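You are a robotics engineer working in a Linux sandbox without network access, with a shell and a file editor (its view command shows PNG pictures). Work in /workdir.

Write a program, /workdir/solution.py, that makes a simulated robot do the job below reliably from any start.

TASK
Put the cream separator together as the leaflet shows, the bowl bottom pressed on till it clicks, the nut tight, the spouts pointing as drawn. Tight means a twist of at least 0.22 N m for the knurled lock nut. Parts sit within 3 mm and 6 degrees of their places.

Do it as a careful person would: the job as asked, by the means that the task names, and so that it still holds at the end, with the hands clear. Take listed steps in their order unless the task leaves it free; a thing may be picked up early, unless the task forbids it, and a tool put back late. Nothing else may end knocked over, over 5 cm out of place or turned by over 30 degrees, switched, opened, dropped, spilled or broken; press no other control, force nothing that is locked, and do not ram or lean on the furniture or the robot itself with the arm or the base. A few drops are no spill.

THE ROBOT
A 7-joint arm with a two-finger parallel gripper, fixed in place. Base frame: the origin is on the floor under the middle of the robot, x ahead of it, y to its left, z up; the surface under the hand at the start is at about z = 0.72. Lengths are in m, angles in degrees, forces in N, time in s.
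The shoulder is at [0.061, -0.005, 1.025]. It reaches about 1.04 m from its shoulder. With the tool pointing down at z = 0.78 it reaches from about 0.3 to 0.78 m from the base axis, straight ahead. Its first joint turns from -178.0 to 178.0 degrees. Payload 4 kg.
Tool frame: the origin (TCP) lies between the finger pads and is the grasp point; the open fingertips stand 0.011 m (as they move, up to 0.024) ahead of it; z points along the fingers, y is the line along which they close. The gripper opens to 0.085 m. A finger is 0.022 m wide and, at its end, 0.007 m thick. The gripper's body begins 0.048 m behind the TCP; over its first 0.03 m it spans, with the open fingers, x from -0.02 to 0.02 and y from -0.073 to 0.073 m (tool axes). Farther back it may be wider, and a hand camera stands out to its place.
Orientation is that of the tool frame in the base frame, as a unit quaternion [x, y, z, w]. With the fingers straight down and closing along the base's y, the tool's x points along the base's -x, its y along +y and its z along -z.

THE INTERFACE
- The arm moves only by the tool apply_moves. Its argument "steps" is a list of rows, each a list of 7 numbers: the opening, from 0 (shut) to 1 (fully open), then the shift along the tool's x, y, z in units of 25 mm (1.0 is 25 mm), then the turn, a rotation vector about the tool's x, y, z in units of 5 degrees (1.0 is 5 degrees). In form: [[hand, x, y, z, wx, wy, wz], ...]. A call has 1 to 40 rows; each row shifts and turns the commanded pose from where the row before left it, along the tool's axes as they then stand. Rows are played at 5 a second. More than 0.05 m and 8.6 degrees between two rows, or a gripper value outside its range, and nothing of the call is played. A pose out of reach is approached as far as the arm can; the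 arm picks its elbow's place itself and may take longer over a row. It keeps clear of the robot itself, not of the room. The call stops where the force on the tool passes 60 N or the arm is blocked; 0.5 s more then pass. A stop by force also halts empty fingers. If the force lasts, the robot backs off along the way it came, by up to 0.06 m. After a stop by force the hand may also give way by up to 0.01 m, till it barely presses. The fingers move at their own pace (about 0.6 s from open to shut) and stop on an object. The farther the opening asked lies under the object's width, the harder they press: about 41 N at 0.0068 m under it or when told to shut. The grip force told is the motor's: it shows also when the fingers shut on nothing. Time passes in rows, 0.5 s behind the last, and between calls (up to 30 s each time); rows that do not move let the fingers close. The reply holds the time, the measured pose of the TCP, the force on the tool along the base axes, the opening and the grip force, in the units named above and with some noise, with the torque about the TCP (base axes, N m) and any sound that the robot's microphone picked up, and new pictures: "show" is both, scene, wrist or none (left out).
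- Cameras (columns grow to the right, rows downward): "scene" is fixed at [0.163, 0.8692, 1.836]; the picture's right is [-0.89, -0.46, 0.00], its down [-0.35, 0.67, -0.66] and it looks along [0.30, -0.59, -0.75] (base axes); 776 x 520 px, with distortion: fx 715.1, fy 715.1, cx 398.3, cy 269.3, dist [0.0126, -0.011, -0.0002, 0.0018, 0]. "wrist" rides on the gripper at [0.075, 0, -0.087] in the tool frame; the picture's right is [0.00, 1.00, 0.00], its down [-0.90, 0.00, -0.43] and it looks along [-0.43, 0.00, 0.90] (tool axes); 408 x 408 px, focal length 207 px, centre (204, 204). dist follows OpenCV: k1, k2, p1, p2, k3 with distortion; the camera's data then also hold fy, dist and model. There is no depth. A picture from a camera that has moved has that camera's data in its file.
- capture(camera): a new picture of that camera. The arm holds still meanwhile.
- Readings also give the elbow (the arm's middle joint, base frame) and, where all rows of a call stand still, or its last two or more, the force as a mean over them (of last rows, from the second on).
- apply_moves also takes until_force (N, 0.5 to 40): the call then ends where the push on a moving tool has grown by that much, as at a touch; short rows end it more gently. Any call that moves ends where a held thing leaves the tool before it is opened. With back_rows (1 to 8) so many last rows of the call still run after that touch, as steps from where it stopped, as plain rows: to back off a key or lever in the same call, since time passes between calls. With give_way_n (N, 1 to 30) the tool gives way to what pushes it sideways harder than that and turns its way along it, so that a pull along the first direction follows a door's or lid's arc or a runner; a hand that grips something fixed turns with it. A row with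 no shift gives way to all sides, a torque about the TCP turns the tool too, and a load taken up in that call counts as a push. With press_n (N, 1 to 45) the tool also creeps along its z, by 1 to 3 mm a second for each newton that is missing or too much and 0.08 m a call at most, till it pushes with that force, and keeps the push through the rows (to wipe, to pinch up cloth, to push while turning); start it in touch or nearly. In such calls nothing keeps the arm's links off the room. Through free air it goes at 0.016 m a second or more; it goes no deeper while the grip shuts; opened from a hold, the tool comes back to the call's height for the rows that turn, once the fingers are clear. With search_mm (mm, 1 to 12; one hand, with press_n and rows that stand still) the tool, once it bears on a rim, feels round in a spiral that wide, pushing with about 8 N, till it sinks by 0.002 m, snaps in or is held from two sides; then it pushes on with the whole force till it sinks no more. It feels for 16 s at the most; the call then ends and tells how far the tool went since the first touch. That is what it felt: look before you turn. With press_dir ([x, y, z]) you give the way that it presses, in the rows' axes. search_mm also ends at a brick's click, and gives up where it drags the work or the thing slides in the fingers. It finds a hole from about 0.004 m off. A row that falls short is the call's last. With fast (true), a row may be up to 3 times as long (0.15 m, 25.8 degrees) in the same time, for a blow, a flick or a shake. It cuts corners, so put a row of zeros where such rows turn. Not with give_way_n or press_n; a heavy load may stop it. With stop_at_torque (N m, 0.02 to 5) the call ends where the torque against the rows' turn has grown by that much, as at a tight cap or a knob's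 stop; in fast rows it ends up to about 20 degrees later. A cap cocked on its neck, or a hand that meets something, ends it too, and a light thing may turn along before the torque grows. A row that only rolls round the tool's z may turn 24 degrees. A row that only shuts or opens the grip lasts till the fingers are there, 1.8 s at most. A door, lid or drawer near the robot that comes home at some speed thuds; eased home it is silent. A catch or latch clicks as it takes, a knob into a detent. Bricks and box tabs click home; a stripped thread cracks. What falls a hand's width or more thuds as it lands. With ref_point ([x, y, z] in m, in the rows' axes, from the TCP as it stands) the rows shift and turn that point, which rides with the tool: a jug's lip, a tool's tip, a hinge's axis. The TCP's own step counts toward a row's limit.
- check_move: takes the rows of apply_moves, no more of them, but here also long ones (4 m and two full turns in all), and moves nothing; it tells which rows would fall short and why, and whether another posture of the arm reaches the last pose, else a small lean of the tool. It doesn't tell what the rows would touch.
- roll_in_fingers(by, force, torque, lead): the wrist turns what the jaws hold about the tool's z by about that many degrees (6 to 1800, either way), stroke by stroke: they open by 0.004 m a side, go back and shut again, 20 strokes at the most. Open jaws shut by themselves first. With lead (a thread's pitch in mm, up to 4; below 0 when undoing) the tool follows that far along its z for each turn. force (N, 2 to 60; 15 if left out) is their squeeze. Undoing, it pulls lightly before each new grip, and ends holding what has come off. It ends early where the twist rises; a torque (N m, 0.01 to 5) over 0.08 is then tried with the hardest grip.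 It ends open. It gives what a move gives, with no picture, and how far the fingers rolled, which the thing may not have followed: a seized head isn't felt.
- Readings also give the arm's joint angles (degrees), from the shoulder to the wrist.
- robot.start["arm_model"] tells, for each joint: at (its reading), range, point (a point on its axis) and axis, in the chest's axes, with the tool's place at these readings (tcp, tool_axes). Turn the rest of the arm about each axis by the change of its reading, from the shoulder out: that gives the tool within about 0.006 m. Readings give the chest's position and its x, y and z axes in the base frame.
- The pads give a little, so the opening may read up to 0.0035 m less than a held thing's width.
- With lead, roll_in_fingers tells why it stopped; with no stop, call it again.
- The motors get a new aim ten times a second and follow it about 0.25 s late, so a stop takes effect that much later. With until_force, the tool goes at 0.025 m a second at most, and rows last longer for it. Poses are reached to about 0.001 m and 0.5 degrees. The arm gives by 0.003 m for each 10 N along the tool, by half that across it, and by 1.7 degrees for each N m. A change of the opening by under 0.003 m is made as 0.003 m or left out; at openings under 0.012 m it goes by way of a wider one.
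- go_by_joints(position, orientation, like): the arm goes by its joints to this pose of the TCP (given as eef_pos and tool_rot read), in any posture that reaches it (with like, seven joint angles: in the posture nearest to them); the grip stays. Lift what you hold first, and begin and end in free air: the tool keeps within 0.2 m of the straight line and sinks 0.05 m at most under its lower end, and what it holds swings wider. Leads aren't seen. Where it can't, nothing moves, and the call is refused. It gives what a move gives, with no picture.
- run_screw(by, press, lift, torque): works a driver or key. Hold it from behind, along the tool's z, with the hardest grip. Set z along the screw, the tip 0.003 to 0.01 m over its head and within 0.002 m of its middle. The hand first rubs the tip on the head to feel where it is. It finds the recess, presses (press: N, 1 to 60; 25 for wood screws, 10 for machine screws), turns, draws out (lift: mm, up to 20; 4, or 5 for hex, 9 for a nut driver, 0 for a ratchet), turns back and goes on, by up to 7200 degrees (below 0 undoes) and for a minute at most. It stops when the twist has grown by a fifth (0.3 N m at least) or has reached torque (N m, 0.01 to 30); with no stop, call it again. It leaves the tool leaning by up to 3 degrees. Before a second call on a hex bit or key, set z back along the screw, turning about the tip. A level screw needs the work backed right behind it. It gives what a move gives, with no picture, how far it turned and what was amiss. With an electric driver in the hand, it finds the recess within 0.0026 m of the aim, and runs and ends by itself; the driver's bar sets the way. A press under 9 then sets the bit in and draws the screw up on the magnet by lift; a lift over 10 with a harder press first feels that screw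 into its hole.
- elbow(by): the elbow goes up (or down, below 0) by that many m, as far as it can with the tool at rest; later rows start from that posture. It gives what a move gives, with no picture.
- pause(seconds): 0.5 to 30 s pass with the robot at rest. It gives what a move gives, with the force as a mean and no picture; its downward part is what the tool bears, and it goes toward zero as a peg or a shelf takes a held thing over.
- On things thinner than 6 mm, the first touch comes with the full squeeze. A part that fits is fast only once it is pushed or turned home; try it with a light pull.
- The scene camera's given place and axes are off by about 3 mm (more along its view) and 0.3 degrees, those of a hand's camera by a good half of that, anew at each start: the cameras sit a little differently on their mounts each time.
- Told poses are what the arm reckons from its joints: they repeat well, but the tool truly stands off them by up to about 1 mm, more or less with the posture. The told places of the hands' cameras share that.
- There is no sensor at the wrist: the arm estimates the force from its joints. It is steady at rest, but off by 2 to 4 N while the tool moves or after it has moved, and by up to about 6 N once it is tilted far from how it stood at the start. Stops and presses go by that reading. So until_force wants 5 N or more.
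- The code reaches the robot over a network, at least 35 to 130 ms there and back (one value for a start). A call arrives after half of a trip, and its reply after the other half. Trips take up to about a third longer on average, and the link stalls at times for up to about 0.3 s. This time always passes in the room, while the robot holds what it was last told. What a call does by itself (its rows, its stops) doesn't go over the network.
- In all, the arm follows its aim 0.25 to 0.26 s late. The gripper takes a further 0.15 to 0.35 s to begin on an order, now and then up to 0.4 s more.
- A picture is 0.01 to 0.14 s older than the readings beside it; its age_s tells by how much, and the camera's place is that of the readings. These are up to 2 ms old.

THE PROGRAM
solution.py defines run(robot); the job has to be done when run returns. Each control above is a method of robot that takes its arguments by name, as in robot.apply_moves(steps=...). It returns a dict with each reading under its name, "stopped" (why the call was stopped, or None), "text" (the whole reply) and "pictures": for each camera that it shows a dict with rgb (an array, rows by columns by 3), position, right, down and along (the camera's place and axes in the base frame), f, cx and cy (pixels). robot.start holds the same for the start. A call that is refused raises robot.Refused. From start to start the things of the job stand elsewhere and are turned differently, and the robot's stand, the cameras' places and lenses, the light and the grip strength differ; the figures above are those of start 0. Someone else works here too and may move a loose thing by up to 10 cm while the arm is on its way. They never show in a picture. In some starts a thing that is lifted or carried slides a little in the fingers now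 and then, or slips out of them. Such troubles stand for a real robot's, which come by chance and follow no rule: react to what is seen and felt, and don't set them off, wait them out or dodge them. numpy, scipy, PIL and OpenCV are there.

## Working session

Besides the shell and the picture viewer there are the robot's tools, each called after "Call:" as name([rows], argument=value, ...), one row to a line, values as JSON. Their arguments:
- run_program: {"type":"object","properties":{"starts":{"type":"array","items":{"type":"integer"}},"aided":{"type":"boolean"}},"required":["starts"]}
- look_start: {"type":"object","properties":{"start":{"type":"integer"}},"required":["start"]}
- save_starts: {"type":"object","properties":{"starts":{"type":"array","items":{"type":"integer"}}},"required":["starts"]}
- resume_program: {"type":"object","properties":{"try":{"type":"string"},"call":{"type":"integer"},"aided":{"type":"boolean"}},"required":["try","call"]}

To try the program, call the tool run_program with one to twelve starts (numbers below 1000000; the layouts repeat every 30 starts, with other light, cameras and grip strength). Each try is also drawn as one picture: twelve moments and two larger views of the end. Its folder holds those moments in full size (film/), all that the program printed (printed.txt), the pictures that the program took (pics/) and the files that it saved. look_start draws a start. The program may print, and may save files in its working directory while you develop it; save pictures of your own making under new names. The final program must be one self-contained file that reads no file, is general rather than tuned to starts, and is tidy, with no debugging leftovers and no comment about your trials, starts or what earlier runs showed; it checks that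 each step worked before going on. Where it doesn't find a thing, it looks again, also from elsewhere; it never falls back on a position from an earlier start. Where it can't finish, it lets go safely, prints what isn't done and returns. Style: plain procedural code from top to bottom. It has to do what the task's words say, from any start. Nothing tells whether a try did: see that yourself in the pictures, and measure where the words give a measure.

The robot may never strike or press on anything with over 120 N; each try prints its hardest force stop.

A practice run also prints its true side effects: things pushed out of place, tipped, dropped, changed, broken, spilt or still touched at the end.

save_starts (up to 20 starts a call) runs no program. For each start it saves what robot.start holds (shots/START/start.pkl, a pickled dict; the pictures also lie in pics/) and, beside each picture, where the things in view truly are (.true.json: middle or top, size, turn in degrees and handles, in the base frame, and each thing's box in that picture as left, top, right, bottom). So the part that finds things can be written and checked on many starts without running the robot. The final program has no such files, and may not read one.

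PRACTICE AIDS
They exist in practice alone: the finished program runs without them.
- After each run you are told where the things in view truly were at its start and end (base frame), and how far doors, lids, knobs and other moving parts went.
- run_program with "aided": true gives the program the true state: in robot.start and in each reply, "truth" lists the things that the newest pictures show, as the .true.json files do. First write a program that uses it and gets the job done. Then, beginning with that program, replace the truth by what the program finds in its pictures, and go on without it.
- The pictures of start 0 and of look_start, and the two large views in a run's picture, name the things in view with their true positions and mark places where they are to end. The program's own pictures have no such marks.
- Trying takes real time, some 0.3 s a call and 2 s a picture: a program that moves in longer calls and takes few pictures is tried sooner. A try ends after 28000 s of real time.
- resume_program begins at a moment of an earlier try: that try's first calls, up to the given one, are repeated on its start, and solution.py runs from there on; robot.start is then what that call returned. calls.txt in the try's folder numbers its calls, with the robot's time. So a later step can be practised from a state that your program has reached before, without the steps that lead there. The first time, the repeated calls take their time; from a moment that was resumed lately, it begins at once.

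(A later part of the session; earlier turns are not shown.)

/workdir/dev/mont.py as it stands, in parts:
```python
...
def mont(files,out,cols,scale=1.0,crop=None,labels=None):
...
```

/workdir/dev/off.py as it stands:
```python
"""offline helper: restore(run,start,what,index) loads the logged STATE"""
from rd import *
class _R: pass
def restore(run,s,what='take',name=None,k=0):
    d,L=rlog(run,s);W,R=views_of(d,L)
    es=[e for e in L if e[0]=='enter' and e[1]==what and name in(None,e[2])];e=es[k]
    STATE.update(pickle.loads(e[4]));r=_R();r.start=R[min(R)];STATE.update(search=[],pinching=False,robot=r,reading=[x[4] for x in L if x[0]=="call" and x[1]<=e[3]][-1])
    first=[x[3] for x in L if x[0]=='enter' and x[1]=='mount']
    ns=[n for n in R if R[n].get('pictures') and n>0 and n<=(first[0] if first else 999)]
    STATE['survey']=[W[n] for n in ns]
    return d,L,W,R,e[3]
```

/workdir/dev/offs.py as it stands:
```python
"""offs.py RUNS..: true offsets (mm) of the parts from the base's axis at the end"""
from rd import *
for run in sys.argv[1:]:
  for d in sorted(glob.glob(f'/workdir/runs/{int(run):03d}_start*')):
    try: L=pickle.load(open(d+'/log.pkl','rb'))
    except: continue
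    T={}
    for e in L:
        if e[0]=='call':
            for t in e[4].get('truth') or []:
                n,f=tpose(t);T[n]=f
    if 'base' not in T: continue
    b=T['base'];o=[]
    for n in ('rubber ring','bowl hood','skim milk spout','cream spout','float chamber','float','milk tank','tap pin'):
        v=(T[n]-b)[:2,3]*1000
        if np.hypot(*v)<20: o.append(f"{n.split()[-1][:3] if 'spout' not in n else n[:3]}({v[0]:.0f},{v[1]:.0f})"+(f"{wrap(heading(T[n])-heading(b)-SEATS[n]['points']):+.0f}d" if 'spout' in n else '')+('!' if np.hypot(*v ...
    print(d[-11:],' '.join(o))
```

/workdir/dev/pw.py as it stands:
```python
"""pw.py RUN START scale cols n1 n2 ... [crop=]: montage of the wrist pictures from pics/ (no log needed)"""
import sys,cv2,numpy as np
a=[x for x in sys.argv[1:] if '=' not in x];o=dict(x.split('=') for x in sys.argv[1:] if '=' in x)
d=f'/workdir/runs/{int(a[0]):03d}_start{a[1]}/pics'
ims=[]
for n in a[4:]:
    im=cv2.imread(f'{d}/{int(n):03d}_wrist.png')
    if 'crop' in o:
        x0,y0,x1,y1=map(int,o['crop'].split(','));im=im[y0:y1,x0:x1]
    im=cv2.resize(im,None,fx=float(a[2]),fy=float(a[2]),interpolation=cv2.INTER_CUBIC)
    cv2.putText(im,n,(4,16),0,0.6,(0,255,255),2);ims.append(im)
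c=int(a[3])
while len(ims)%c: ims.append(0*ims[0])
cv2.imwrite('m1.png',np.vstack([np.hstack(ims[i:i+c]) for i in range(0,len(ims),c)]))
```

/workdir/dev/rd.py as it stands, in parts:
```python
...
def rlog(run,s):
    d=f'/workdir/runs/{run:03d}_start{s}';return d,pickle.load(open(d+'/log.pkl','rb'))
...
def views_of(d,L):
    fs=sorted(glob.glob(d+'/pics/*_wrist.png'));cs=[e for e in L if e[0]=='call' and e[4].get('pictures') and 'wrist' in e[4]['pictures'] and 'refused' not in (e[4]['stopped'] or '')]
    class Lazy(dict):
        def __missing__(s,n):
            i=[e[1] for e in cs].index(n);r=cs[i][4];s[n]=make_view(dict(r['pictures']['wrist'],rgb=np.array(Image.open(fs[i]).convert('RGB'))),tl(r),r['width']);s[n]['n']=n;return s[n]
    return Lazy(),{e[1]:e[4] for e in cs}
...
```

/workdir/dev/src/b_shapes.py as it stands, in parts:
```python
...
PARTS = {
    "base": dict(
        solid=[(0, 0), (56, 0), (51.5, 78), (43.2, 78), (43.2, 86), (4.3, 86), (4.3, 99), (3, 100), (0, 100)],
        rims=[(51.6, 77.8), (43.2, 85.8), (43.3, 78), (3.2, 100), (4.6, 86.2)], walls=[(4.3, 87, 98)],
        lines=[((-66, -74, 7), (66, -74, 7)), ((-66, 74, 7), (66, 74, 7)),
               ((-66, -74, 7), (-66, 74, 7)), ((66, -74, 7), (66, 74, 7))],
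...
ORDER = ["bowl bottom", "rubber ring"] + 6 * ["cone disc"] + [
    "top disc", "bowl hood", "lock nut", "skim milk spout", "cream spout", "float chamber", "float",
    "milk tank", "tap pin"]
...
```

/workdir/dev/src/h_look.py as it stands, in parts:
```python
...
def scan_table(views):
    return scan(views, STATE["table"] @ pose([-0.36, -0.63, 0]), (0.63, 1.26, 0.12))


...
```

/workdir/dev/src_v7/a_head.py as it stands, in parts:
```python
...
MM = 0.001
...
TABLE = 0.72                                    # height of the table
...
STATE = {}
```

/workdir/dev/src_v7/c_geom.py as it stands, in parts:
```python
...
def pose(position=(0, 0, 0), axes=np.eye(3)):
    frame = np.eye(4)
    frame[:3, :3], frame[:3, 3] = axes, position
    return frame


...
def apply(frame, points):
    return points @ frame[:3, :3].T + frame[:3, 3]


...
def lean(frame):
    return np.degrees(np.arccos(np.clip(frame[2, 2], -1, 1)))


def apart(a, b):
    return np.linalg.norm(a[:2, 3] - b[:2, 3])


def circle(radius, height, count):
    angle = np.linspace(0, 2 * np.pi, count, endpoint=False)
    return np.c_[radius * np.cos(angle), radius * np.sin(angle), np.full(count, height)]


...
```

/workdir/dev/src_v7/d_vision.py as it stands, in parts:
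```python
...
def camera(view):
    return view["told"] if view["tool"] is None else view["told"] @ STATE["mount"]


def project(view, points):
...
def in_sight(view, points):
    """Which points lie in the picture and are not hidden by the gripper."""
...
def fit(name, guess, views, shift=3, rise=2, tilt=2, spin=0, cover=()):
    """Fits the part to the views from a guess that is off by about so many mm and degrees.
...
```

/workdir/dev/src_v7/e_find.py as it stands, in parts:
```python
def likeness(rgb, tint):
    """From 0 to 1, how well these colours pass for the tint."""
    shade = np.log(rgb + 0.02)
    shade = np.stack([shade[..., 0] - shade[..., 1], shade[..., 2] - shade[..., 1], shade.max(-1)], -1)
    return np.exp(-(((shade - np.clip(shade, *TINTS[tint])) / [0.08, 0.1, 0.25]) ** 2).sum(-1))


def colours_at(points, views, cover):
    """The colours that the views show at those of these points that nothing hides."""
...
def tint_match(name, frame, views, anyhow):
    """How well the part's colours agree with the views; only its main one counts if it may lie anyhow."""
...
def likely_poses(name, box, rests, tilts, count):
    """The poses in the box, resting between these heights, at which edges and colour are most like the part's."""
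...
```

Call:
run_program(starts=[100,101,102,104,105,106,107,108,109,80,81,82], aided=true)

```text
start 100: the program ran to its end; ended at 1249 s after 540 calls; force stops 0; side effects: none; picture: runs/047_start100/film.png
truly, at the start (base frame, m): separator base middle [0.63, -0.035, 0.77], turned -90.0 degrees; rubber ring middle [0.476, 0.23, 0.737], turned -82.0 degrees; cone disc middle [0.465, 0.31, 0.743], turned -82.0 degrees; cone disc middle [0.568, 0.161, 0.743], turned -82.0 degrees; cone disc middle [0.556, 0.241, 0.743], turned -82.0 degrees; cone disc middle [0.545, 0.322, 0.743], turned -82.0 degrees; cone disc middle [0.649, 0.173, 0.743], turned -82.0 degrees; cone disc middle [0.638, 0.253, 0.743], turned -82.0 degrees; top disc middle [0.425, 0.19, 0.735], turned 144.0 degrees; bowl hood middle [0.729, 0.184, 0.75], turned -82.0 degrees; skim milk spout middle [0.452, -0.145, 0.758], turned -10.0 degrees; cream spout middle [0.551, -0.518, 0.738], turned -20.0 degrees; float chamber middle [0.874, -0.125, 0.737], turned -167.0 degrees; float middle [0.605, 0.43, 0.735], turned 123.0 degrees; milk tank middle [0.746, -0.428, 0.768], turned -176.0 degrees; tap pin middle [0.495, 0.386, 0.776], turned -82.0 degrees
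truly, at the end (base frame, m): separator base middle [0.63, -0.035, 0.77], turned -90.0 degrees; skim milk spout middle [0.631, -0.002, 0.836], turned 178.0 degrees; cream spout middle [0.598, -0.034, 0.882], turned -92.0 degrees; float chamber middle [0.631, -0.035, 0.907], turned -173.0 degrees; milk tank middle [0.631, -0.036, 0.959], turned -150.0 degrees; tap pin middle [0.631, -0.036, 0.974], turned 105.0 degrees
tap pin: the held thing left the tool; the commanded pose is now the measured one
The separator is put together.

start 101: the program ran to its end; ended at 1039 s after 490 calls; force stops 0; side effects: none; picture: runs/047_start101/film.png
truly, at the start (base frame, m): separator base middle [0.63, 0.065, 0.77], turned -90.0 degrees; rubber ring middle [0.482, 0.335, 0.737], turned -90.0 degrees; cone disc middle [0.482, 0.416, 0.743], turned -90.0 degrees; cone disc middle [0.562, 0.253, 0.743], turned -90.0 degrees; cone disc middle [0.563, 0.334, 0.743], turned -90.0 degrees; cone disc middle [0.563, 0.415, 0.743], turned -90.0 degrees; cone disc middle [0.644, 0.253, 0.743], turned -90.0 degrees; cone disc middle [0.645, 0.334, 0.743], turned -90.0 degrees; top disc middle [0.73, 0.382, 0.738], turned -81.0 degrees; bowl hood middle [0.467, 0.109, 0.743], turned 35.0 degrees; skim milk spout middle [0.523, -0.118, 0.765], turned -89.0 degrees; cream spout middle [0.471, -0.326, 0.741], turned -176.0 degrees; float chamber middle [0.696, -0.114, 0.744], turned -89.0 degrees; float middle [0.437, 0.527, 0.734], turned 162.0 degrees; milk tank middle [0.762, -0.33, 0.766], turned 88.0 degrees; tap pin middle [0.523, 0.487, 0.776], turned -90.0 degrees
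truly, at the end (base frame, m): separator base middle [0.63, 0.065, 0.77], turned -90.0 degrees; skim milk spout middle [0.629, 0.097, 0.836], turned -179.0 degrees; cream spout middle [0.597, 0.065, 0.882], turned -90.0 degrees; float chamber middle [0.631, 0.064, 0.907], turned -82.0 degrees; milk tank middle [0.631, 0.064, 0.959], turned 125.0 degrees; tap pin middle [0.63, 0.064, 0.974], turned -128.0 degrees
The separator is put together.

start 102: the program ran to its end; ended at 3089 s after 1034 calls; force stops 0; side effects: none; picture: runs/047_start102/film.png
truly, at the start (base frame, m): separator base middle [0.68, 0.015, 0.77], turned -90.0 degrees; rubber ring middle [0.528, 0.278, 0.737], turned -90.0 degrees; cone disc middle [0.528, 0.359, 0.743], turned -90.0 degrees; cone disc middle [0.609, 0.197, 0.743], turned -90.0 degrees; cone disc middle [0.609, 0.278, 0.743], turned -90.0 degrees; cone disc middle [0.609, 0.359, 0.743], turned -90.0 degrees; cone disc middle [0.691, 0.197, 0.743], turned -90.0 degrees; cone disc middle [0.691, 0.278, 0.743], turned -90.0 degrees; top disc middle [0.599, 0.51, 0.731], turned 38.0 degrees; bowl hood middle [0.516, -0.035, 0.743], turned 33.0 degrees; skim milk spout middle [0.582, -0.186, 0.765], turned -93.0 degrees; cream spout middle [0.5, -0.381, 0.741], turned 9.0 degrees; float chamber middle [0.755, -0.194, 0.744], turned -93.0 degrees; float middle [0.782, 0.421, 0.735], turned 81.0 degrees; milk tank middle [0.725, -0.425, 0.768], turned -113.0 degrees; tap pin middle [0.568, 0.43, 0.776], turned -90.0 degrees
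truly, at the end (base frame, m): separator base middle [0.68, 0.015, 0.77], turned -90.0 degrees; skim milk spout middle [0.68, 0.047, 0.836], turned -180.0 degrees; cream spout middle [0.647, 0.015, 0.882], turned -91.0 degrees; float chamber middle [0.68, 0.015, 0.907], turned -91.0 degrees; float middle [0.782, 0.421, 0.735], turned 81.0 degrees; milk tank middle [0.725, -0.425, 0.768], turned -113.0 degrees; tap pin middle [0.568, 0.43, 0.776], turned -90.0 degrees
skim milk spout: stopped in row 3: the held thing left the tool; the commanded pose is now the measured one
float: the fingers missed it
float: it is not where it was
float: it is not where it was
float: there is no way to grip it
float: it is not where it was
Not done: float, milk tank, tap pin (it was not found).

start 104: the program ran to its end; ended at 1057 s after 505 calls; force stops 0; side effects: none; picture: runs/047_start104/film.png
truly, at the start (base frame, m): separator base middle [0.68, 0.015, 0.77], turned -90.0 degrees; rubber ring middle [0.528, 0.278, 0.737], turned -90.0 degrees; cone disc middle [0.528, 0.359, 0.743], turned -90.0 degrees; cone disc middle [0.609, 0.197, 0.743], turned -90.0 degrees; cone disc middle [0.609, 0.278, 0.743], turned -90.0 degrees; cone disc middle [0.609, 0.359, 0.743], turned -90.0 degrees; cone disc middle [0.691, 0.197, 0.743], turned -90.0 degrees; cone disc middle [0.691, 0.278, 0.743], turned -90.0 degrees; top disc middle [0.541, 0.081, 0.731], turned -141.0 degrees; bowl hood middle [0.845, -0.056, 0.743], turned -174.0 degrees; skim milk spout middle [0.508, -0.109, 0.76], turned -161.0 degrees; cream spout middle [0.533, -0.46, 0.739], turned -19.0 degrees; float chamber middle [0.754, -0.183, 0.744], turned -90.0 degrees;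 float middle [0.785, 0.453, 0.735], turned -112.0 degrees; milk tank middle [0.731, -0.371, 0.768], turned 105.0 degrees; tap pin middle [0.568, 0.43, 0.776], turned -90.0 degrees
truly, at the end (base frame, m): separator base middle [0.68, 0.015, 0.77], turned -90.0 degrees; skim milk spout middle [0.68, 0.048, 0.836], turned -179.0 degrees; cream spout middle [0.647, 0.015, 0.882], turned -91.0 degrees; float chamber middle [0.68, 0.015, 0.907], turned -88.0 degrees; milk tank middle [0.681, 0.015, 0.959], turned 93.0 degrees; tap pin middle [0.681, 0.015, 0.974], turned -133.0 degrees
The separator is put together.

start 105: the program ran to its end; ended at 1062 s after 503 calls; force stops 0; side effects: none; picture: runs/047_start105/film.png
truly, at the start (base frame, m): separator base middle [0.58, -0.035, 0.77], turned -90.0 degrees; rubber ring middle [0.421, 0.228, 0.737], turned -88.0 degrees; cone disc middle [0.419, 0.309, 0.743], turned -88.0 degrees; cone disc middle [0.505, 0.15, 0.743], turned -88.0 degrees; cone disc middle [0.502, 0.231, 0.743], turned -88.0 degrees; cone disc middle [0.5, 0.312, 0.743], turned -88.0 degrees; cone disc middle [0.587, 0.153, 0.743], turned -88.0 degrees; cone disc middle [0.584, 0.234, 0.743], turned -88.0 degrees; top disc middle [0.643, 0.428, 0.736], turned -24.0 degrees; bowl hood middle [0.425, 0.101, 0.75], turned -119.0 degrees; skim milk spout middle [0.499, -0.206, 0.765], turned -97.0 degrees; cream spout middle [0.451, -0.354, 0.741], turned 173.0 degrees; float chamber middle [0.671, -0.226, 0.744], turned -97.0 degrees; float middle [0.555, 0.409, 0.735], turned -113.0 degrees; milk tank middle [0.643, -0.484, 0.767], turned 38.0 degrees; tap pin middle [0.456, 0.382, 0.776], turned -88.0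 degrees
truly, at the end (base frame, m): separator base middle [0.58, -0.035, 0.77], turned -90.0 degrees; skim milk spout middle [0.58, -0.001, 0.836], turned 180.0 degrees; cream spout middle [0.547, -0.035, 0.882], turned -90.0 degrees; milk tank middle [0.581, -0.035, 0.959], turned 111.0 degrees; tap pin middle [0.58, -0.035, 0.974], turned -136.0 degrees
The separator is put together.

start 106: the program ran to its end; ended at 1014 s after 488 calls; force stops 0; side effects: none; picture: runs/047_start106/film.png
truly, at the start (base frame, m): separator base middle [0.43, 0.215, 0.77], turned -90.0 degrees; rubber ring middle [0.278, 0.478, 0.737], turned -90.0 degrees; cone disc middle [0.278, 0.559, 0.743], turned -90.0 degrees; cone disc middle [0.359, 0.397, 0.743], turned -90.0 degrees; cone disc middle [0.359, 0.478, 0.743], turned -90.0 degrees; cone disc middle [0.359, 0.559, 0.743], turned -90.0 degrees; cone disc middle [0.441, 0.397, 0.743], turned -90.0 degrees; cone disc middle [0.441, 0.478, 0.743], turned -90.0 degrees; top disc middle [0.55, 0.556, 0.738], turned -148.0 degrees; bowl hood middle [0.608, 0.203, 0.743], turned -24.0 degrees; skim milk spout middle [0.34, 0.038, 0.765], turned -90.0 degrees; cream spout middle [0.293, -0.17, 0.741], turned -96.0 degrees; float chamber middle [0.637, 0.049, 0.737], turned 111.0 degrees; float middle [0.513, 0.731, 0.728], turned -31.0 degrees; milk tank middle [0.539, -0.2, 0.767], turned -117.0 degrees; tap pin middle [0.318, 0.63, 0.776], turned -90.0 degrees
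truly, at the end (base frame, m): separator base middle [0.43, 0.215, 0.77], turned -90.0 degrees; skim milk spout middle [0.429, 0.249, 0.836], turned -179.0 degrees; cream spout middle [0.396, 0.216, 0.882], turned -90.0 degrees; float chamber middle [0.43, 0.215, 0.907], turned 141.0 degrees; milk tank middle [0.431, 0.215, 0.959], turned -53.0 degrees; tap pin middle [0.43, 0.216, 0.974], turned -134.0 degrees; grey draining board middle [0.409, -0.054, 0.723], turned -90.0 degrees
The separator is put together.

start 107: the program ran to its end; ended at 1080 s after 520 calls; force stops 0; side effects: none; picture: runs/047_start107/film.png
truly, at the start (base frame, m): separator base middle [0.63, -0.035, 0.77], turned -90.0 degrees; rubber ring middle [0.477, 0.231, 0.737], turned -91.0 degrees; cone disc middle [0.477, 0.312, 0.743], turned -91.0 degrees; cone disc middle [0.557, 0.149, 0.743], turned -91.0 degrees; cone disc middle [0.558, 0.23, 0.743], turned -91.0 degrees; cone disc middle [0.558, 0.311, 0.743], turned -91.0 degrees; cone disc middle [0.639, 0.149, 0.743], turned -91.0 degrees; cone disc middle [0.64, 0.23, 0.743], turned -91.0 degrees; top disc middle [0.534, 0.454, 0.731], turned -136.0 degrees; bowl hood middle [0.458, -0.067, 0.743], turned -48.0 degrees; skim milk spout middle [0.548, -0.23, 0.765], turned -94.0 degrees; cream spout middle [0.47, -0.447, 0.741], turned -15.0 degrees; float chamber middle [0.91, -0.155, 0.737], turned 13.0 degrees; float middle [0.743, 0.376, 0.735], turned 37.0 degrees; milk tank middle [0.671, -0.504, 0.767], turned -9.0 degrees; tap pin middle [0.518, 0.383, 0.776], turned -91.0 degrees
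truly, at the end (base frame, m): separator base middle [0.63, -0.035, 0.77], turned -90.0 degrees; skim milk spout middle [0.63, -0.002, 0.836], turned 180.0 degrees; cream spout middle [0.596, -0.035, 0.882], turned -90.0 degrees; float chamber middle [0.63, -0.035, 0.907], turned -13.0 degrees; milk tank middle [0.63, -0.036, 0.959], turned 61.0 degrees; tap pin middle [0.631, -0.035, 0.974], turned -138.0 degrees
float chamber: the held thing left the tool; the commanded pose is now the measured one
The separator is put together.

start 108: the program ran to its end; ended at 1068 s after 499 calls; force stops 0; side effects: none; picture: runs/047_start108/film.png
truly, at the start (base frame, m): separator base middle [0.58, 0.015, 0.77], turned -90.0 degrees; rubber ring middle [0.428, 0.278, 0.737], turned -90.0 degrees; cone disc middle [0.428, 0.359, 0.743], turned -90.0 degrees; cone disc middle [0.509, 0.197, 0.743], turned -90.0 degrees; cone disc middle [0.509, 0.278, 0.743], turned -90.0 degrees; cone disc middle [0.509, 0.359, 0.743], turned -90.0 degrees; cone disc middle [0.591, 0.197, 0.743], turned -90.0 degrees; cone disc middle [0.591, 0.278, 0.743], turned -90.0 degrees; top disc middle [0.674, 0.323, 0.738], turned -48.0 degrees; bowl hood middle [0.444, 0.082, 0.743], turned -120.0 degrees; skim milk spout middle [0.412, -0.079, 0.758], turned -9.0 degrees; cream spout middle [0.451, -0.453, 0.739], turned 11.0 degrees; float chamber middle [0.679, -0.192, 0.744], turned -95.0 degrees; float middle [0.677, 0.441, 0.735], turned 94.0 degrees; milk tank middle [0.67, -0.43, 0.768], turned 42.0 degrees; tap pin middle [0.468, 0.43, 0.776], turned -90.0 degrees
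truly, at the end (base frame, m): separator base middle [0.58, 0.015, 0.77], turned -90.0 degrees; skim milk spout middle [0.58, 0.048, 0.836], turned 180.0 degrees; cream spout middle [0.547, 0.015, 0.882], turned -92.0 degrees; float chamber middle [0.58, 0.015, 0.907], turned -75.0 degrees; milk tank middle [0.58, 0.015, 0.959], turned 59.0 degrees; tap pin middle [0.58, 0.015, 0.974], turned -133.0 degrees
The separator is put together.

start 109: the program ran to its end; ended at 1086 s after 509 calls; force stops 0; side effects: none; picture: runs/047_start109/film.png
truly, at the start (base frame, m): separator base middle [0.53, 0.115, 0.77], turned -90.0 degrees; rubber ring middle [0.378, 0.378, 0.737], turned -90.0 degrees; cone disc middle [0.378, 0.459, 0.743], turned -90.0 degrees; cone disc middle [0.459, 0.297, 0.743], turned -90.0 degrees; cone disc middle [0.459, 0.378, 0.743], turned -90.0 degrees; cone disc middle [0.459, 0.459, 0.743], turned -90.0 degrees; cone disc middle [0.541, 0.297, 0.743], turned -90.0 degrees; cone disc middle [0.541, 0.378, 0.743], turned -90.0 degrees; top disc middle [0.605, 0.575, 0.735], turned 66.0 degrees; bowl hood middle [0.622, 0.297, 0.75], turned -90.0 degrees; skim milk spout middle [0.415, -0.077, 0.765], turned -92.0 degrees; cream spout middle [0.364, -0.255, 0.741], turned -139.0 degrees; float chamber middle [0.794, -0.034, 0.737], turned -145.0 degrees; float middle [0.443, 0.63, 0.728], turned 158.0 degrees; milk tank middle [0.631, -0.264, 0.768], turned -18.0 degrees; tap pin middle [0.418, 0.53, 0.776], turned -90.0 degrees
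truly, at the end (base frame, m): separator base middle [0.53, 0.115, 0.77], turned -90.0 degrees; skim milk spout middle [0.529, 0.148, 0.836], turned -179.0 degrees; cream spout middle [0.497, 0.115, 0.882], turned -90.0 degrees; float chamber middle [0.531, 0.114, 0.907], turned -101.0 degrees; milk tank middle [0.53, 0.114, 0.959], turned 26.0 degrees; tap pin middle [0.53, 0.115, 0.974], turned -136.0 degrees
lock nut: it is not where it was
The separator is put together.

start 80: the program ran to its end; ended at 1020 s after 499 calls; force stops 0; side effects: none; picture: runs/047_start80/film.png
truly, at the start (base frame, m): separator base middle [0.63, -0.035, 0.77], turned -90.0 degrees; rubber ring middle [0.461, 0.227, 0.737], turned -92.0 degrees; cone disc middle [0.464, 0.308, 0.743], turned -92.0 degrees; cone disc middle [0.539, 0.143, 0.743], turned -92.0 degrees; cone disc middle [0.542, 0.224, 0.743], turned -92.0 degrees; cone disc middle [0.545, 0.305, 0.743], turned -92.0 degrees; cone disc middle [0.621, 0.14, 0.743], turned -92.0 degrees; cone disc middle [0.624, 0.221, 0.743], turned -92.0 degrees; top disc middle [0.609, 0.444, 0.731], turned 132.0 degrees; bowl hood middle [0.836, -0.106, 0.743], turned 61.0 degrees; skim milk spout middle [0.536, -0.238, 0.765], turned -96.0 degrees; cream spout middle [0.466, -0.442, 0.741], turned -101.0 degrees; float chamber middle [0.709, -0.255, 0.744], turned -96.0 degrees; float middle [0.666, 0.292, 0.735], turned 86.0 degrees; milk tank middle [0.696, -0.47, 0.768], turned 85.0 degrees; tap pin middle [0.506, 0.377, 0.776], turned -92.0 degrees
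truly, at the end (base frame, m): separator base middle [0.631, -0.035, 0.77], turned -90.0 degrees; skim milk spout middle [0.631, -0.002, 0.836], turned 178.0 degrees; cream spout middle [0.597, -0.034, 0.882], turned -91.0 degrees; float chamber middle [0.631, -0.035, 0.907], turned -83.0 degrees; milk tank middle [0.63, -0.035, 0.959], turned 142.0 degrees; tap pin middle [0.63, -0.035, 0.974], turned -139.0 degrees
The separator is put together.

start 81: the program ran to its end; ended at 1164 s after 551 calls; force stops 0; side effects: none; picture: runs/047_start81/film.png
truly, at the start (base frame, m): separator base middle [0.58, -0.035, 0.77], turned -90.0 degrees; rubber ring middle [0.428, 0.228, 0.737], turned -90.0 degrees; cone disc middle [0.428, 0.309, 0.743], turned -90.0 degrees; cone disc middle [0.509, 0.147, 0.743], turned -90.0 degrees; cone disc middle [0.509, 0.228, 0.743], turned -90.0 degrees; cone disc middle [0.509, 0.309, 0.743], turned -90.0 degrees; cone disc middle [0.591, 0.147, 0.743], turned -90.0 degrees; cone disc middle [0.591, 0.228, 0.743], turned -90.0 degrees; top disc middle [0.449, 0.464, 0.731], turned -119.0 degrees; bowl hood middle [0.76, -0.106, 0.743], turned 106.0 degrees; skim milk spout middle [0.4, -0.175, 0.761], turned -166.0 degrees; cream spout middle [0.421, -0.449, 0.741], turned -3.0 degrees; float chamber middle [0.665, -0.257, 0.744], turned -92.0 degrees; float middle [0.616, 0.504, 0.728], turned 64.0 degrees; milk tank middle [0.668, -0.472, 0.768], turned 16.0 degrees; tap pin middle [0.468, 0.38, 0.776], turned -90.0 degrees
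truly, at the end (base frame, m): separator base middle [0.58, -0.035, 0.77], turned -90.0 degrees; skim milk spout middle [0.578, -0.001, 0.836], turned -177.0 degrees; cream spout middle [0.547, -0.035, 0.882], turned -90.0 degrees; milk tank middle [0.58, -0.035, 0.959], turned -1.0 degrees; tap pin middle [0.58, -0.035, 0.974], turned -138.0 degrees
lock nut: the fingers met something
lock nut: the fingers met something
The separator is put together.

start 82: the program ran to its end; ended at 1211 s after 578 calls; force stops 0; side effects: none; picture: runs/047_start82/film.png
truly, at the start (base frame, m): separator base middle [0.58, 0.015, 0.77], turned -90.0 degrees; rubber ring middle [0.414, 0.281, 0.737], turned -86.0 degrees; cone disc middle [0.409, 0.362, 0.743], turned -86.0 degrees; cone disc middle [0.5, 0.206, 0.743], turned -86.0 degrees; cone disc middle [0.495, 0.286, 0.743], turned -86.0 degrees; cone disc middle [0.49, 0.367, 0.743], turned -86.0 degrees; cone disc middle [0.582, 0.211, 0.743], turned -86.0 degrees; cone disc middle [0.577, 0.292, 0.743], turned -86.0 degrees; top disc middle [0.572, 0.372, 0.748], turned -86.0 degrees; bowl hood middle [0.674, 0.393, 0.75], turned 15.0 degrees; skim milk spout middle [0.484, -0.18, 0.765], turned -91.0 degrees; cream spout middle [0.437, -0.354, 0.741], turned -99.0 degrees; float chamber middle [0.657, -0.184, 0.744], turned -91.0 degrees; float middle [0.573, 0.5, 0.732], turned -17.0 degrees; milk tank middle [0.663, -0.421, 0.768], turned -45.0 degrees; tap pin middle [0.445, 0.435, 0.776], turned -86.0 degrees
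truly, at the end (base frame, m): separator base middle [0.58, 0.015, 0.77], turned -90.0 degrees; skim milk spout middle [0.579, 0.049, 0.836], turned 180.0 degrees; cream spout middle [0.546, 0.015, 0.882], turned -90.0 degrees; float chamber middle [0.58, 0.016, 0.907], turned -61.0 degrees; milk tank middle [0.58, 0.015, 0.959], turned -27.0 degrees; tap pin middle [0.579, 0.015, 0.974], turned -129.0 degrees
cone disc: the held thing left the tool; the commanded pose is now the measured one
float chamber: it is not where it was
The separator is put together.
```

```bash
cd /workdir/dev; python3 offs.py 47 | grep -c '!'; python3 offs.py 47 | grep '!'; python3 - <<'P'
from rd import *
d,L=rlog(47,102);n=0
for e in L:
    if e[0]=='call': n=e[1]
    if e[0]=='say' and (e[1].startswith('find_parts') or (' float ->' in e[1] and not e[1].split(' cpu')[0].endswith('[]'))): print(n,e[1].split(' cpu')[0][:(700 if 'find_parts' in e[1] else 150)])
P
```

```text
0
18 find_parts  -> ['(679.5,14.0,719.7)l0.4h180', '(498.0,128.5,720.2)l2.4h180', '(527.4,276.9,733.9)l0.8h180', '(527.4,357.4,739.0)l2.2h180', '(608.2,357.4,738.7)l0.7h180', '(608.5,276.6,738.7)l0.6h180', '(690.8,276.5,738.7)l0.5h180', '(608.3,195.5,738.2)l1.1h180', '(690.4,196.2,738.0)l1.3h180', '(598.6,508.6,720.5)l0.8h180', '(515.6,-36.0,720.1)l0.3h180', '(681.5,384.1,726.9)l3.5h179', '(614.0,-188.2,727.2)l0.5h177', '(495.3,-348.3,728.1)l0.4h-81', '(754.2,-194.7,727.9)l0.5h180', None, '(723.7,-425.4,727.8)l0.5h180', '(566.3,430.2,725.8)l1.4h180']
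34 find_parts  -> ['(679.0,13.7,720.5)l0.5h180', '(497.9,128.4,720.9)l2.0h180', '(527.3,276.4,735.2)l2.0h180', '(609.1,357.1,738.6)l0.4h180', '(528.2,357.1,738.5)l1.0h180', '(690.4,195.8,737.7)l1.4h180', '(608.3,195.7,737.9)l1.4h180', '(608.5,276.8,738.3)l2.2h180', '(690.5,276.4,738.7)l1.0h180', '(598.8,508.8,720.1)l0.5h180', '(515.3,-35.4,720.4)l0.1h180', '(681.7,384.5,726.7)l1.1h180', '(614.4,-187.9,726.9)l0.4h177', '(495.2,-348.1,728.3)l0.3h-81', '(754.1,-194.9,727.4)l0.4h180', None, '(723.9,-425.2,727.8)l0.3h180', '(568.0,429.5,727.8)l0.6h180']
480 candidates float -> [(0.28, '(928.1,-292.7,758.2)l115.8h180'), (0.27, '(441.3,-197.4,747.7)l126.3h179'), (0.26, '(441.5,-274.0,747.5)l126.4h-180')]
488 candidates float -> [(0.33, '(906.7,-303.5,762.7)l73.7h0'), (0.29, '(941.8,-294.3,748.3)l106.0h-1')]
512 candidates float -> [(0.32, '(478.5,-199.4,762.9)l61.7h180')]
512 candidates float -> [(0.4, '(441.9,-242.5,756.1)l121.1h164'), (0.34, '(522.9,-235.1,778.4)l68.1h-175'), (0.33, '(473.5,-191.5,753.6)l62.2h180')]
512 candidates float -> [(0.35, '(445.9,-262.6,764.0)l121.5h-176'), (0.34, '(448.7,-239.0,769.1)l122.2h-175'), (0.32, '(448.0,-208.5,767.3)l120.8h170')]
520 candidates float -> [(0.26, '(434.9,-294.0,756.7)l103.6h0'), (0.26, '(435.8,-258.1,759.7)l103.6h1'), (0.25, '(461.1,-277.6,742.3)l70.4h0')]
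536 find_again float -> True
536 plan_grip float -> w56 d6 (-13.7,5.0,10.3)l105.0h-20
541 plan_grip float -> w56 d6 (-14.2,2.5,6.5)l120.0h-10
548 grasp float -> the fingers missed it
548 put float -> the fingers missed it
566 candidates float -> [(0.34, '(904.9,-268.2,761.9)l71.7h0'), (0.34, '(901.7,-287.6,772.3)l71.6h0')]
583 candidates float -> [(0.3, '(435.2,-252.6,750.2)l110.0h177'), (0.29, '(625.0,-33.8,758.5)l98.4h-178'), (0.27, '(513.6,-249.4,781.3)l78.5h178')]
583 candidates float -> [(0.25, '(442.0,-197.5,748.4)l126.2h179')]
591 candidates float -> [(0.28, '(435.5,-241.7,761.1)l102.9h0')]
599 candidates float -> [(0.27, '(592.9,87.9,758.6)l97.9h-1'), (0.27, '(623.5,26.3,753.9)l100.0h-4'), (0.26, '(590.7,12.3,745.9)l96.6h-2')]
599 candidates float -> [(0.26, '(463.4,-192.8,788.0)l126.6h13')]
623 candidates float -> [(0.33, '(467.4,189.7,743.0)l61.5h-180'), (0.3, '(468.2,378.2,744.5)l61.7h-180'), (0.29, '(469.8,-16.9,747.3)l61.4h-180')]
623 candidates float -> [(0.42, '(442.8,-242.4,755.2)l118.5h166'), (0.36, '(486.5,-6.7,778.0)l61.5h-180'), (0.34, '(468.3,402.8,744.3)l62.6h180')]
623 candidates float -> [(0.36, '(442.1,-262.9,757.0)l121.4h167'), (0.34, '(445.8,-240.9,763.7)l122.3h-175'), (0.29, '(442.6,192.1,757.4)l120.3h173')]
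631 candidates float -> [(0.25, '(432.6,-265.4,748.1)l104.1h2')]
639 candidates float -> [(0.28, '(630.3,113.0,759.8)l62.2h-5')]
639 candidates float -> [(0.31, '(623.2,147.5,753.3)l117.6h-13'), (0.28, '(594.1,-14.7,742.8)l73.7h0'), (0.26, '(589.0,109.7,743.3)l88.9h9')]
639 candidates float -> [(0.28, '(624.5,135.9,775.8)l118.1h-4')]
647 candidates float -> [(0.32, '(448.2,443.8,768.0)l96.3h0')]
655 candidates float -> [(0.26, '(612.9,42.8,770.0)l97.5h1')]
655 find_again float -> True
655 plan_grip float -> w56 d6 (-14.3,2.5,10.3)l105.0h-10
660 grasp float -> it is not where it was
660 put float -> it is not where it was
678 candidates float -> [(0.28, '(939.2,-295.8,747.5)l106.9h0'), (0.27, '(939.8,-274.6,745.4)l107.0h0')]
695 candidates float -> [(0.27, '(515.3,-230.7,784.7)l78.6h177')]
695 candidates float -> [(0.27, '(441.3,-200.6,747.8)l126.2h179'), (0.26, '(442.1,-237.9,748.9)l126.3h-179')]
719 candidates float -> [(0.38, '(470.5,186.6,749.3)l61.4h180'), (0.36, '(476.5,207.2,760.2)l61.1h-180'), (0.32, '(476.3,2.9,759.8)l61.3h-180')]
719 candidates float -> [(0.34, '(483.6,-6.5,773.1)l61.5h180'), (0.34, '(484.8,205.2,775.6)l60.9h-180'), (0.34, '(521.9,-238.1,777.3)l68.0h-175')]
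719 candidates float -> [(0.34, '(448.0,-239.8,768.3)l121.9h-175'), (0.32, '(444.0,-184.7,759.9)l118.6h-173'), (0.3, '(450.9,-221.3,774.0)l121.8h-175')]
727 candidates float -> [(0.29, '(617.4,39.9,769.9)l104.4h1'), (0.26, '(615.5,65.1,751.5)l119.2h-11')]
735 candidates float -> [(0.29, '(617.4,108.1,768.7)l62.5h1')]
735 candidates float -> [(0.33, '(618.0,129.4,787.4)l117.4h1'), (0.3, '(593.7,-15.4,743.2)l73.3h-0'), (0.29, '(594.5,-32.1,744.0)l70.6h-0')]
751 candidates float -> [(0.27, '(448.5,428.7,767.9)l96.5h-0')]
751 find_again float -> True
751 plan_grip float -> w56 d6 (-10.5,8.8,4.0)l90.0h-40
754 plan_grip float -> w56 d6 (-9.2,7.7,0.6)l105.0h-40
756 grasp float -> it is not where it was
756 put float -> it is not where it was
774 candidates float -> [(0.26, '(696.0,82.8,751.2)l116.5h4')]
774 candidates float -> [(0.39, '(629.2,-7.3,746.6)l111.5h-17')]
790 candidates float -> [(0.26, '(513.0,-256.2,780.7)l78.6h177')]
790 candidates float -> [(0.27, '(441.8,-197.2,748.6)l126.1h179'), (0.26, '(442.6,-218.5,749.7)l125.6h179')]
822 candidates float -> [(0.31, '(484.0,-192.3,773.7)l61.5h-180'), (0.31, '(509.1,-226.9,778.1)l67.9h178'), (0.3, '(469.6,-10.2,747.2)l61.4h-180')]
822 candidates float -> [(0.39, '(441.5,-242.7,755.6)l120.8h164'), (0.34, '(476.0,-210.3,758.7)l61.6h180'), (0.34, '(480.0,-195.2,766.2)l61.7h-180')]
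822 candidates float -> [(0.36, '(444.9,-241.4,762.4)l121.6h-175'), (0.36, '(447.7,-271.7,767.9)l120.4h-177'), (0.32, '(448.5,-292.3,768.9)l119.3h-177')]
830 candidates float -> [(0.26, '(435.3,-294.4,756.8)l103.3h1')]
838 candidates float -> [(0.25, '(573.1,76.3,758.3)l69.2h4')]
838 candidates float -> [(0.27, '(456.8,77.0,742.5)l81.3h-0'), (0.26, '(593.7,-30.4,743.0)l67.8h-0')]
838 candidates float -> [(0.25, '(614.0,-4.7,748.5)l118.4h-27')]
854 find_again float -> True
854 plan_grip float -> None
854 grasp float -> there is no way to grip it
854 put float -> there is no way to grip it
855 make_room float -> None
871 sits_at float -> False
880 candidates float -> [(0.27, '(626.7,15.2,742.5)l62.7h-6')]
880 candidates float -> [(0.3, '(597.2,-4.5,750.3)l100.3h-9'), (0.28, '(623.9,-36.3,749.0)l98.9h1'), (0.26, '(624.4,-1.9,749.1)l102.8h4')]
896 candidates float -> [(0.26, '(442.2,-229.7,748.7)l125.2h179')]
920 candidates float -> [(0.31, '(477.4,-180.0,761.4)l61.3h-180'), (0.29, '(507.5,-227.9,773.6)l68.3h178'), (0.28, '(470.0,2.2,747.8)l61.4h-180')]
920 candidates float -> [(0.33, '(522.6,-239.3,778.0)l68.3h-175'), (0.33, '(520.9,-252.7,775.4)l68.1h-175'), (0.25, '(471.2,-203.8,749.7)l61.5h180')]
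920 candidates float -> [(0.34, '(445.1,-241.5,762.3)l121.9h170'), (0.33, '(438.5,-224.5,749.6)l120.6h170'), (0.32, '(444.8,-206.7,761.5)l120.9h170')]
928 candidates float -> [(0.26, '(435.0,-277.5,754.9)l104.4h0')]
936 candidates float -> [(0.27, '(605.5,110.7,767.4)l63.5h-10')]
936 candidates float -> [(0.3, '(592.1,-23.4,745.6)l70.1h0'), (0.27, '(622.6,131.1,788.4)l115.7h14'), (0.26, '(428.9,94.7,744.6)l99.6h-0')]
936 candidates float -> [(0.31, '(614.8,141.2,769.6)l115.5h-14')]
936 find_again float -> True
936 plan_grip float -> w56 d6 (-12.9,4.7,4.0)l90.0h-20
939 plan_grip float -> w56 d6 (-12.9,4.7,4.0)l90.0h-20
941 grasp float -> it is not where it was
941 put float -> it is not where it was
968 candidates float -> [(0.32, '(512.2,-266.0,780.0)l77.5h178'), (0.3, '(434.4,-252.3,748.6)l110.9h177'), (0.29, '(434.1,-273.6,747.8)l111.4h177')]
968 candidates float -> [(0.27, '(440.9,-206.7,746.6)l126.0h179'), (0.26, '(440.7,-218.6,746.4)l126.0h180'), (0.26, '(441.3,-194.1,747.1)l126.0h179')]
1000 candidates float -> [(0.29, '(477.7,-207.3,761.6)l61.5h-180')]
1000 candidates float -> [(0.35, '(522.4,-240.5,778.2)l68.0h-175'), (0.31, '(469.1,-183.0,746.3)l61.9h180'), (0.28, '(470.5,-197.9,748.3)l62.1h180')]
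1000 candidates float -> [(0.36, '(440.8,-241.8,755.1)l122.1h169'), (0.28, '(445.9,187.8,764.0)l121.2h-171'), (0.27, '(443.2,-183.3,759.2)l119.7h-175')]
1032 candidates float -> [(0.27, '(586.0,105.0,775.1)l62.1h1')]
1032 candidates float -> [(0.26, '(455.4,101.4,746.1)l84.7h0')]
1032 find_again float -> False
1032 mount float -> it was not found
```

```bash
cd /workdir/dev; cat > t53.py <<'P'
from off import *
d,L,W,R,n=restore(47,102,'mount',None,0)
p=np.array([[0.782,0.421,0.74]])
ns=[m for m in R if R[m].get('pictures') and 0<m<540 and in_sight(W[m],p)[0] and (m<36 or m>470)]
print(ns,[np.round(project(W[m],p)[0]).tolist() for m in ns])
mont([np.uint8(255*W[m]['rgb'][:,:,::-1]) for m in ns[:8]],'m1.png',4,0.8,None,ns[:8])
P
python3 t53.py
```

```text
[8, 10, 24, 26, 472, 502, 504] [[204.0, 139.0], [25.0, 125.0], [262.0, 132.0], [75.0, 75.0], [48.0, 99.0], [177.0, 132.0], [6.0, 149.0]]
```

View /workdir/dev/m1.png

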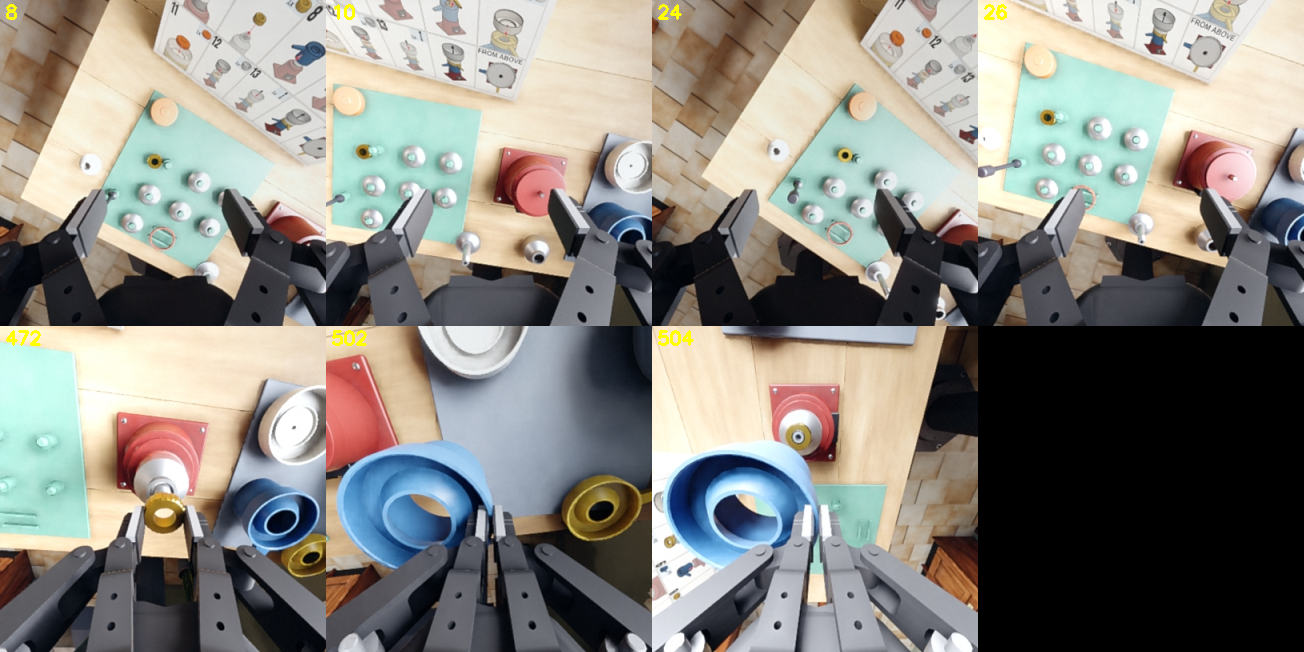

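```bash
cd /workdir/dev; ls /workdir/runs/047_start102/pics | wc -l; ls /workdir/runs/047_start102/pics/*_wrist.png | wc -l; ls -l --time-style=full-iso /workdir/runs/047_start102/pics/*_wrist.png | awk '{print $7,$9}' | sed 's/\.[0-9]* .*\// /' | sed -n '1,3p;60,63p;200,203p'; cat > t53.py <<'P'
from off import *
f=lambda f: f"({f[0,3]*1000:.1f},{f[1,3]*1000:.1f},{f[2,3]*1000:.1f})l{lean(f):.1f}"
d,L,W,R,n=restore(47,102,'mount',None,0)
print(len([m for m in R if R[m].get('pictures')]))
g=pose([0.782,0.421,0.727]);V=[W[m] for m in (8,10,24,26)]
for v in V:
    fr,sc,inn=fit('float',g,[v],2,2,2);c=np.median(colours_at(apply(fr,circle(18,15,24)*MM),[v],[]),0);s=np.log(c+0.02)
    print(v['n'],f(fr),round(sc,2),round(inn,2),np.round(c,2),np.round([s[0]-s[1],s[2]-s[1],s.max()],2),round(float(likeness(c,'orange')),2))
fr,sc,inn=fit('float',g,V,2,2,2);print(f(fr),sc,inn,tint_match('float',fr,V[:3],False))
box=scan_table(STATE['survey'])
print([f(x) for x in likely_poses('float',box,TABLE+np.array([0,7])*MM,(0,9,18),14)])
P
python3 t53.py
```

```text
804
401
00:00:00 000_wrist.png
00:00:00 003_wrist.png
00:00:00 006_wrist.png
00:00:00 1066_wrist.png
00:00:00 1068_wrist.png
00:00:00 1070_wrist.png
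00:00:00 1072_wrist.png
00:00:00 560_wrist.png
00:00:00 562_wrist.png
00:00:00 565_wrist.png
00:00:00 567_wrist.png
401
8 (781.8,419.3,726.1)l0.5 0.7 0.22 [0.94 0.83 0.69] [ 0.12 -0.18 -0.04] 0.36
10 (780.7,420.5,724.9)l0.8 0.66 0.18 [1.   0.89 0.75] [ 0.11 -0.17  0.02] 0.24
24 (782.1,418.9,726.5)l1.3 0.62 0.25 [0.91 0.81 0.69] [ 0.11 -0.16 -0.08] 0.22
26 (781.3,420.0,725.6)l1.0 0.67 0.23 [1.   0.92 0.77] [ 0.09 -0.17  0.02] 0.14
(781.1,419.2,726.5)l1.6 0.6238980783052235 0.2535740393046443 0.3589409135644757
['(781.9,422.8,724.4)l9.0', '(499.6,-344.5,734.7)l18.0', '(783.5,438.4,728.7)l18.0', '(505.0,-0.8,734.7)l18.0', '(471.5,-238.2,728.7)l18.0', '(497.6,-301.9,728.7)l18.0', '(688.2,382.7,720.0)l0.0', '(526.8,278.9,724.4)l9.0', '(905.9,456.9,731.7)l18.0', '(671.8,388.7,724.4)l9.0', '(830.2,-381.6,728.7)l18.0', '(517.6,-350.5,731.7)l18.0', '(515.2,-304.9,728.7)l18.0', '(504.9,-316.6,734.7)l18.0']
```

```bash
cd /workdir/dev; sed -i "s|fs=sorted(glob.glob(d+'/pics/\*_wrist.png'));|fs=sorted(glob.glob(d+'/pics/*_wrist.png'),key=lambda p:int(os.path.basename(p).split('_')[0]));|" rd.py; grep -n "fs=sorted" rd.py pw.py | cut -c1-170; ls /workdir/shots | wc -l; cat > t54.py <<'P'
"""survey merits at the found poses: edge score x tint match, all runs with pictures"""
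from off import *
import multiprocessing as mp
N=['base']+list(dict.fromkeys(ORDER))
def one(a):
    run,s=a;d,L,W,R,n=restore(run,s,'mount',None,0);o={}
    for th in STATE['things']:
        name,g=th['name'],th['frame']
        if g is None: g=pose([0.781,0.419,0.7265])
        sh=[v for v in STATE['survey'] if in_sight(v,apply(g,PARTS[name]['points'])).mean()>0.3]
        sh=sorted(sh,key=lambda v:apart(camera(v),g))[:4]
        fr,sc,_=fit(name,g,sh,1,1,1);m=tint_match(name,fr,sh[:3],False);m2=tint_match(name,fr,sh,True)
        if name not in o or sc*m<o[name][0]*o[name][1]: o[name]=(sc,m,m2)
    return s,o
if __name__=='__main__':
  jobs=[(int(p.split('/')[-1][:3]),int(p.split('start')[1])) for r in (43,46,47) for p in sorted(glob.glob(f'/workdir/runs/{r:03d}_start*'))]
  print('    ',*[f'{n[:4]+n[-3:]:>8}' for n in N])
  with mp.Pool(2) as p:
    for s,o in p.imap(one,jobs): print(f'{s:4}',*[f"{o[n][0]*100:5.0f}"+(f"/{o[n][1]*100:2.0f}" if o[n][1]<0.9 else '   ') for n in N])
P
python3 t54.py
```

```text
rd.py:9:    fs=sorted(glob.glob(d+'/pics/*_wrist.png'),key=lambda p:int(os.path.basename(p).split('_')[0]));cs=[e for e in L if e[0]=='call' and e[4].get('pictures') and 
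30
      basease  bowltom  rubbing  coneisc  top isc  bowlood  locknut  skimout  creaout  floaber  floaoat  milkank  tap pin
   0    59       59       65       62       69       67       69       66       79       75       71       82       62/64
   1    54       45       62       65       63       64       60       70       73       80       53       78       65/64
   2    61       63       70       64       62       61       69       71       73       75       58       83       67/64
   3    60       55       62       60       67       62       60       70       70       80       63       76       65/64
   4    57       46       65       68       67       68       60       73       76       79       71       80       57/64
   5    59       68       63       68       69       66       66       72       71       80       68       72       63/64
   7    57       46       66       70       68       67       63       68       72       76       62       74       69/64
   8    61       56       65       61       64       58       53       70       74       80       70       75       67/64
  60    64       60       62       58       59       64       69       71       82       73       75       78       67/64
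  61    55       54       66       70       64       68       62       71       71       77       56       77       63/64
  62    60       53       65       57       65       62       55       69       74       71       63       68       61/64
  63    53       53       53       47       59       50       52       61       63       64       55       71       66/64
  64    58       44       70       65       61       68       66       74       72       80       72       80       62/64
  65    55       57       60       51       65       60       60       62       71       69       64       70       63/64
  66    59       53       70       72       72       70       59       73       76       79       60       75       63/64
  67    59       53       68       68       75       69       65       71       75       80       67       74       62/64
  68    64       54       72       58       71       62       54       72       81       71       68       73       64/64
  69    56       47       61       58       67       62       53       67       74       73       68       77       72/64
  70    59       62       62       51       59       52       67       65       81       71       61       77       66/64
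  73    59       46       65       59       70       61       60       68       75       73       70       79       60/64
 100    56       56       59       57       62       52       59       59       68       67       61       74       58/64
 101    54       49       61       58       58       56       65       67       71       77       58       76       59/64
 102    57       52       68       57       48       60       62       70       73       75       60/36    77       54/64
 104    56       47       62       64       59       59       64       57       74       68       67       66       57/64
 105    57       56       61       57       68       60       64       68       75       79       68       76       65/64
 106    62       60       65       62       71       64       67       66/66    81       74       64       78       61/64
 107    58       56       66       52       54       56       57       56       67       59       57       80       61/64
 108    64       55       68       60       69       66       64       66       80       74       73       77       70/64
 109    60       49       60       60       59       57       62       60       70       67       65       73       54/64
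  80    55       56       57       53       52       57       61       66       72       70       65       71       60/64
  81    54       51       60       52       48       52       60       55       68       65       48       70       63/64
  82    62       54       69       64       68       65       67       74       77       80       68       75       65/64
```

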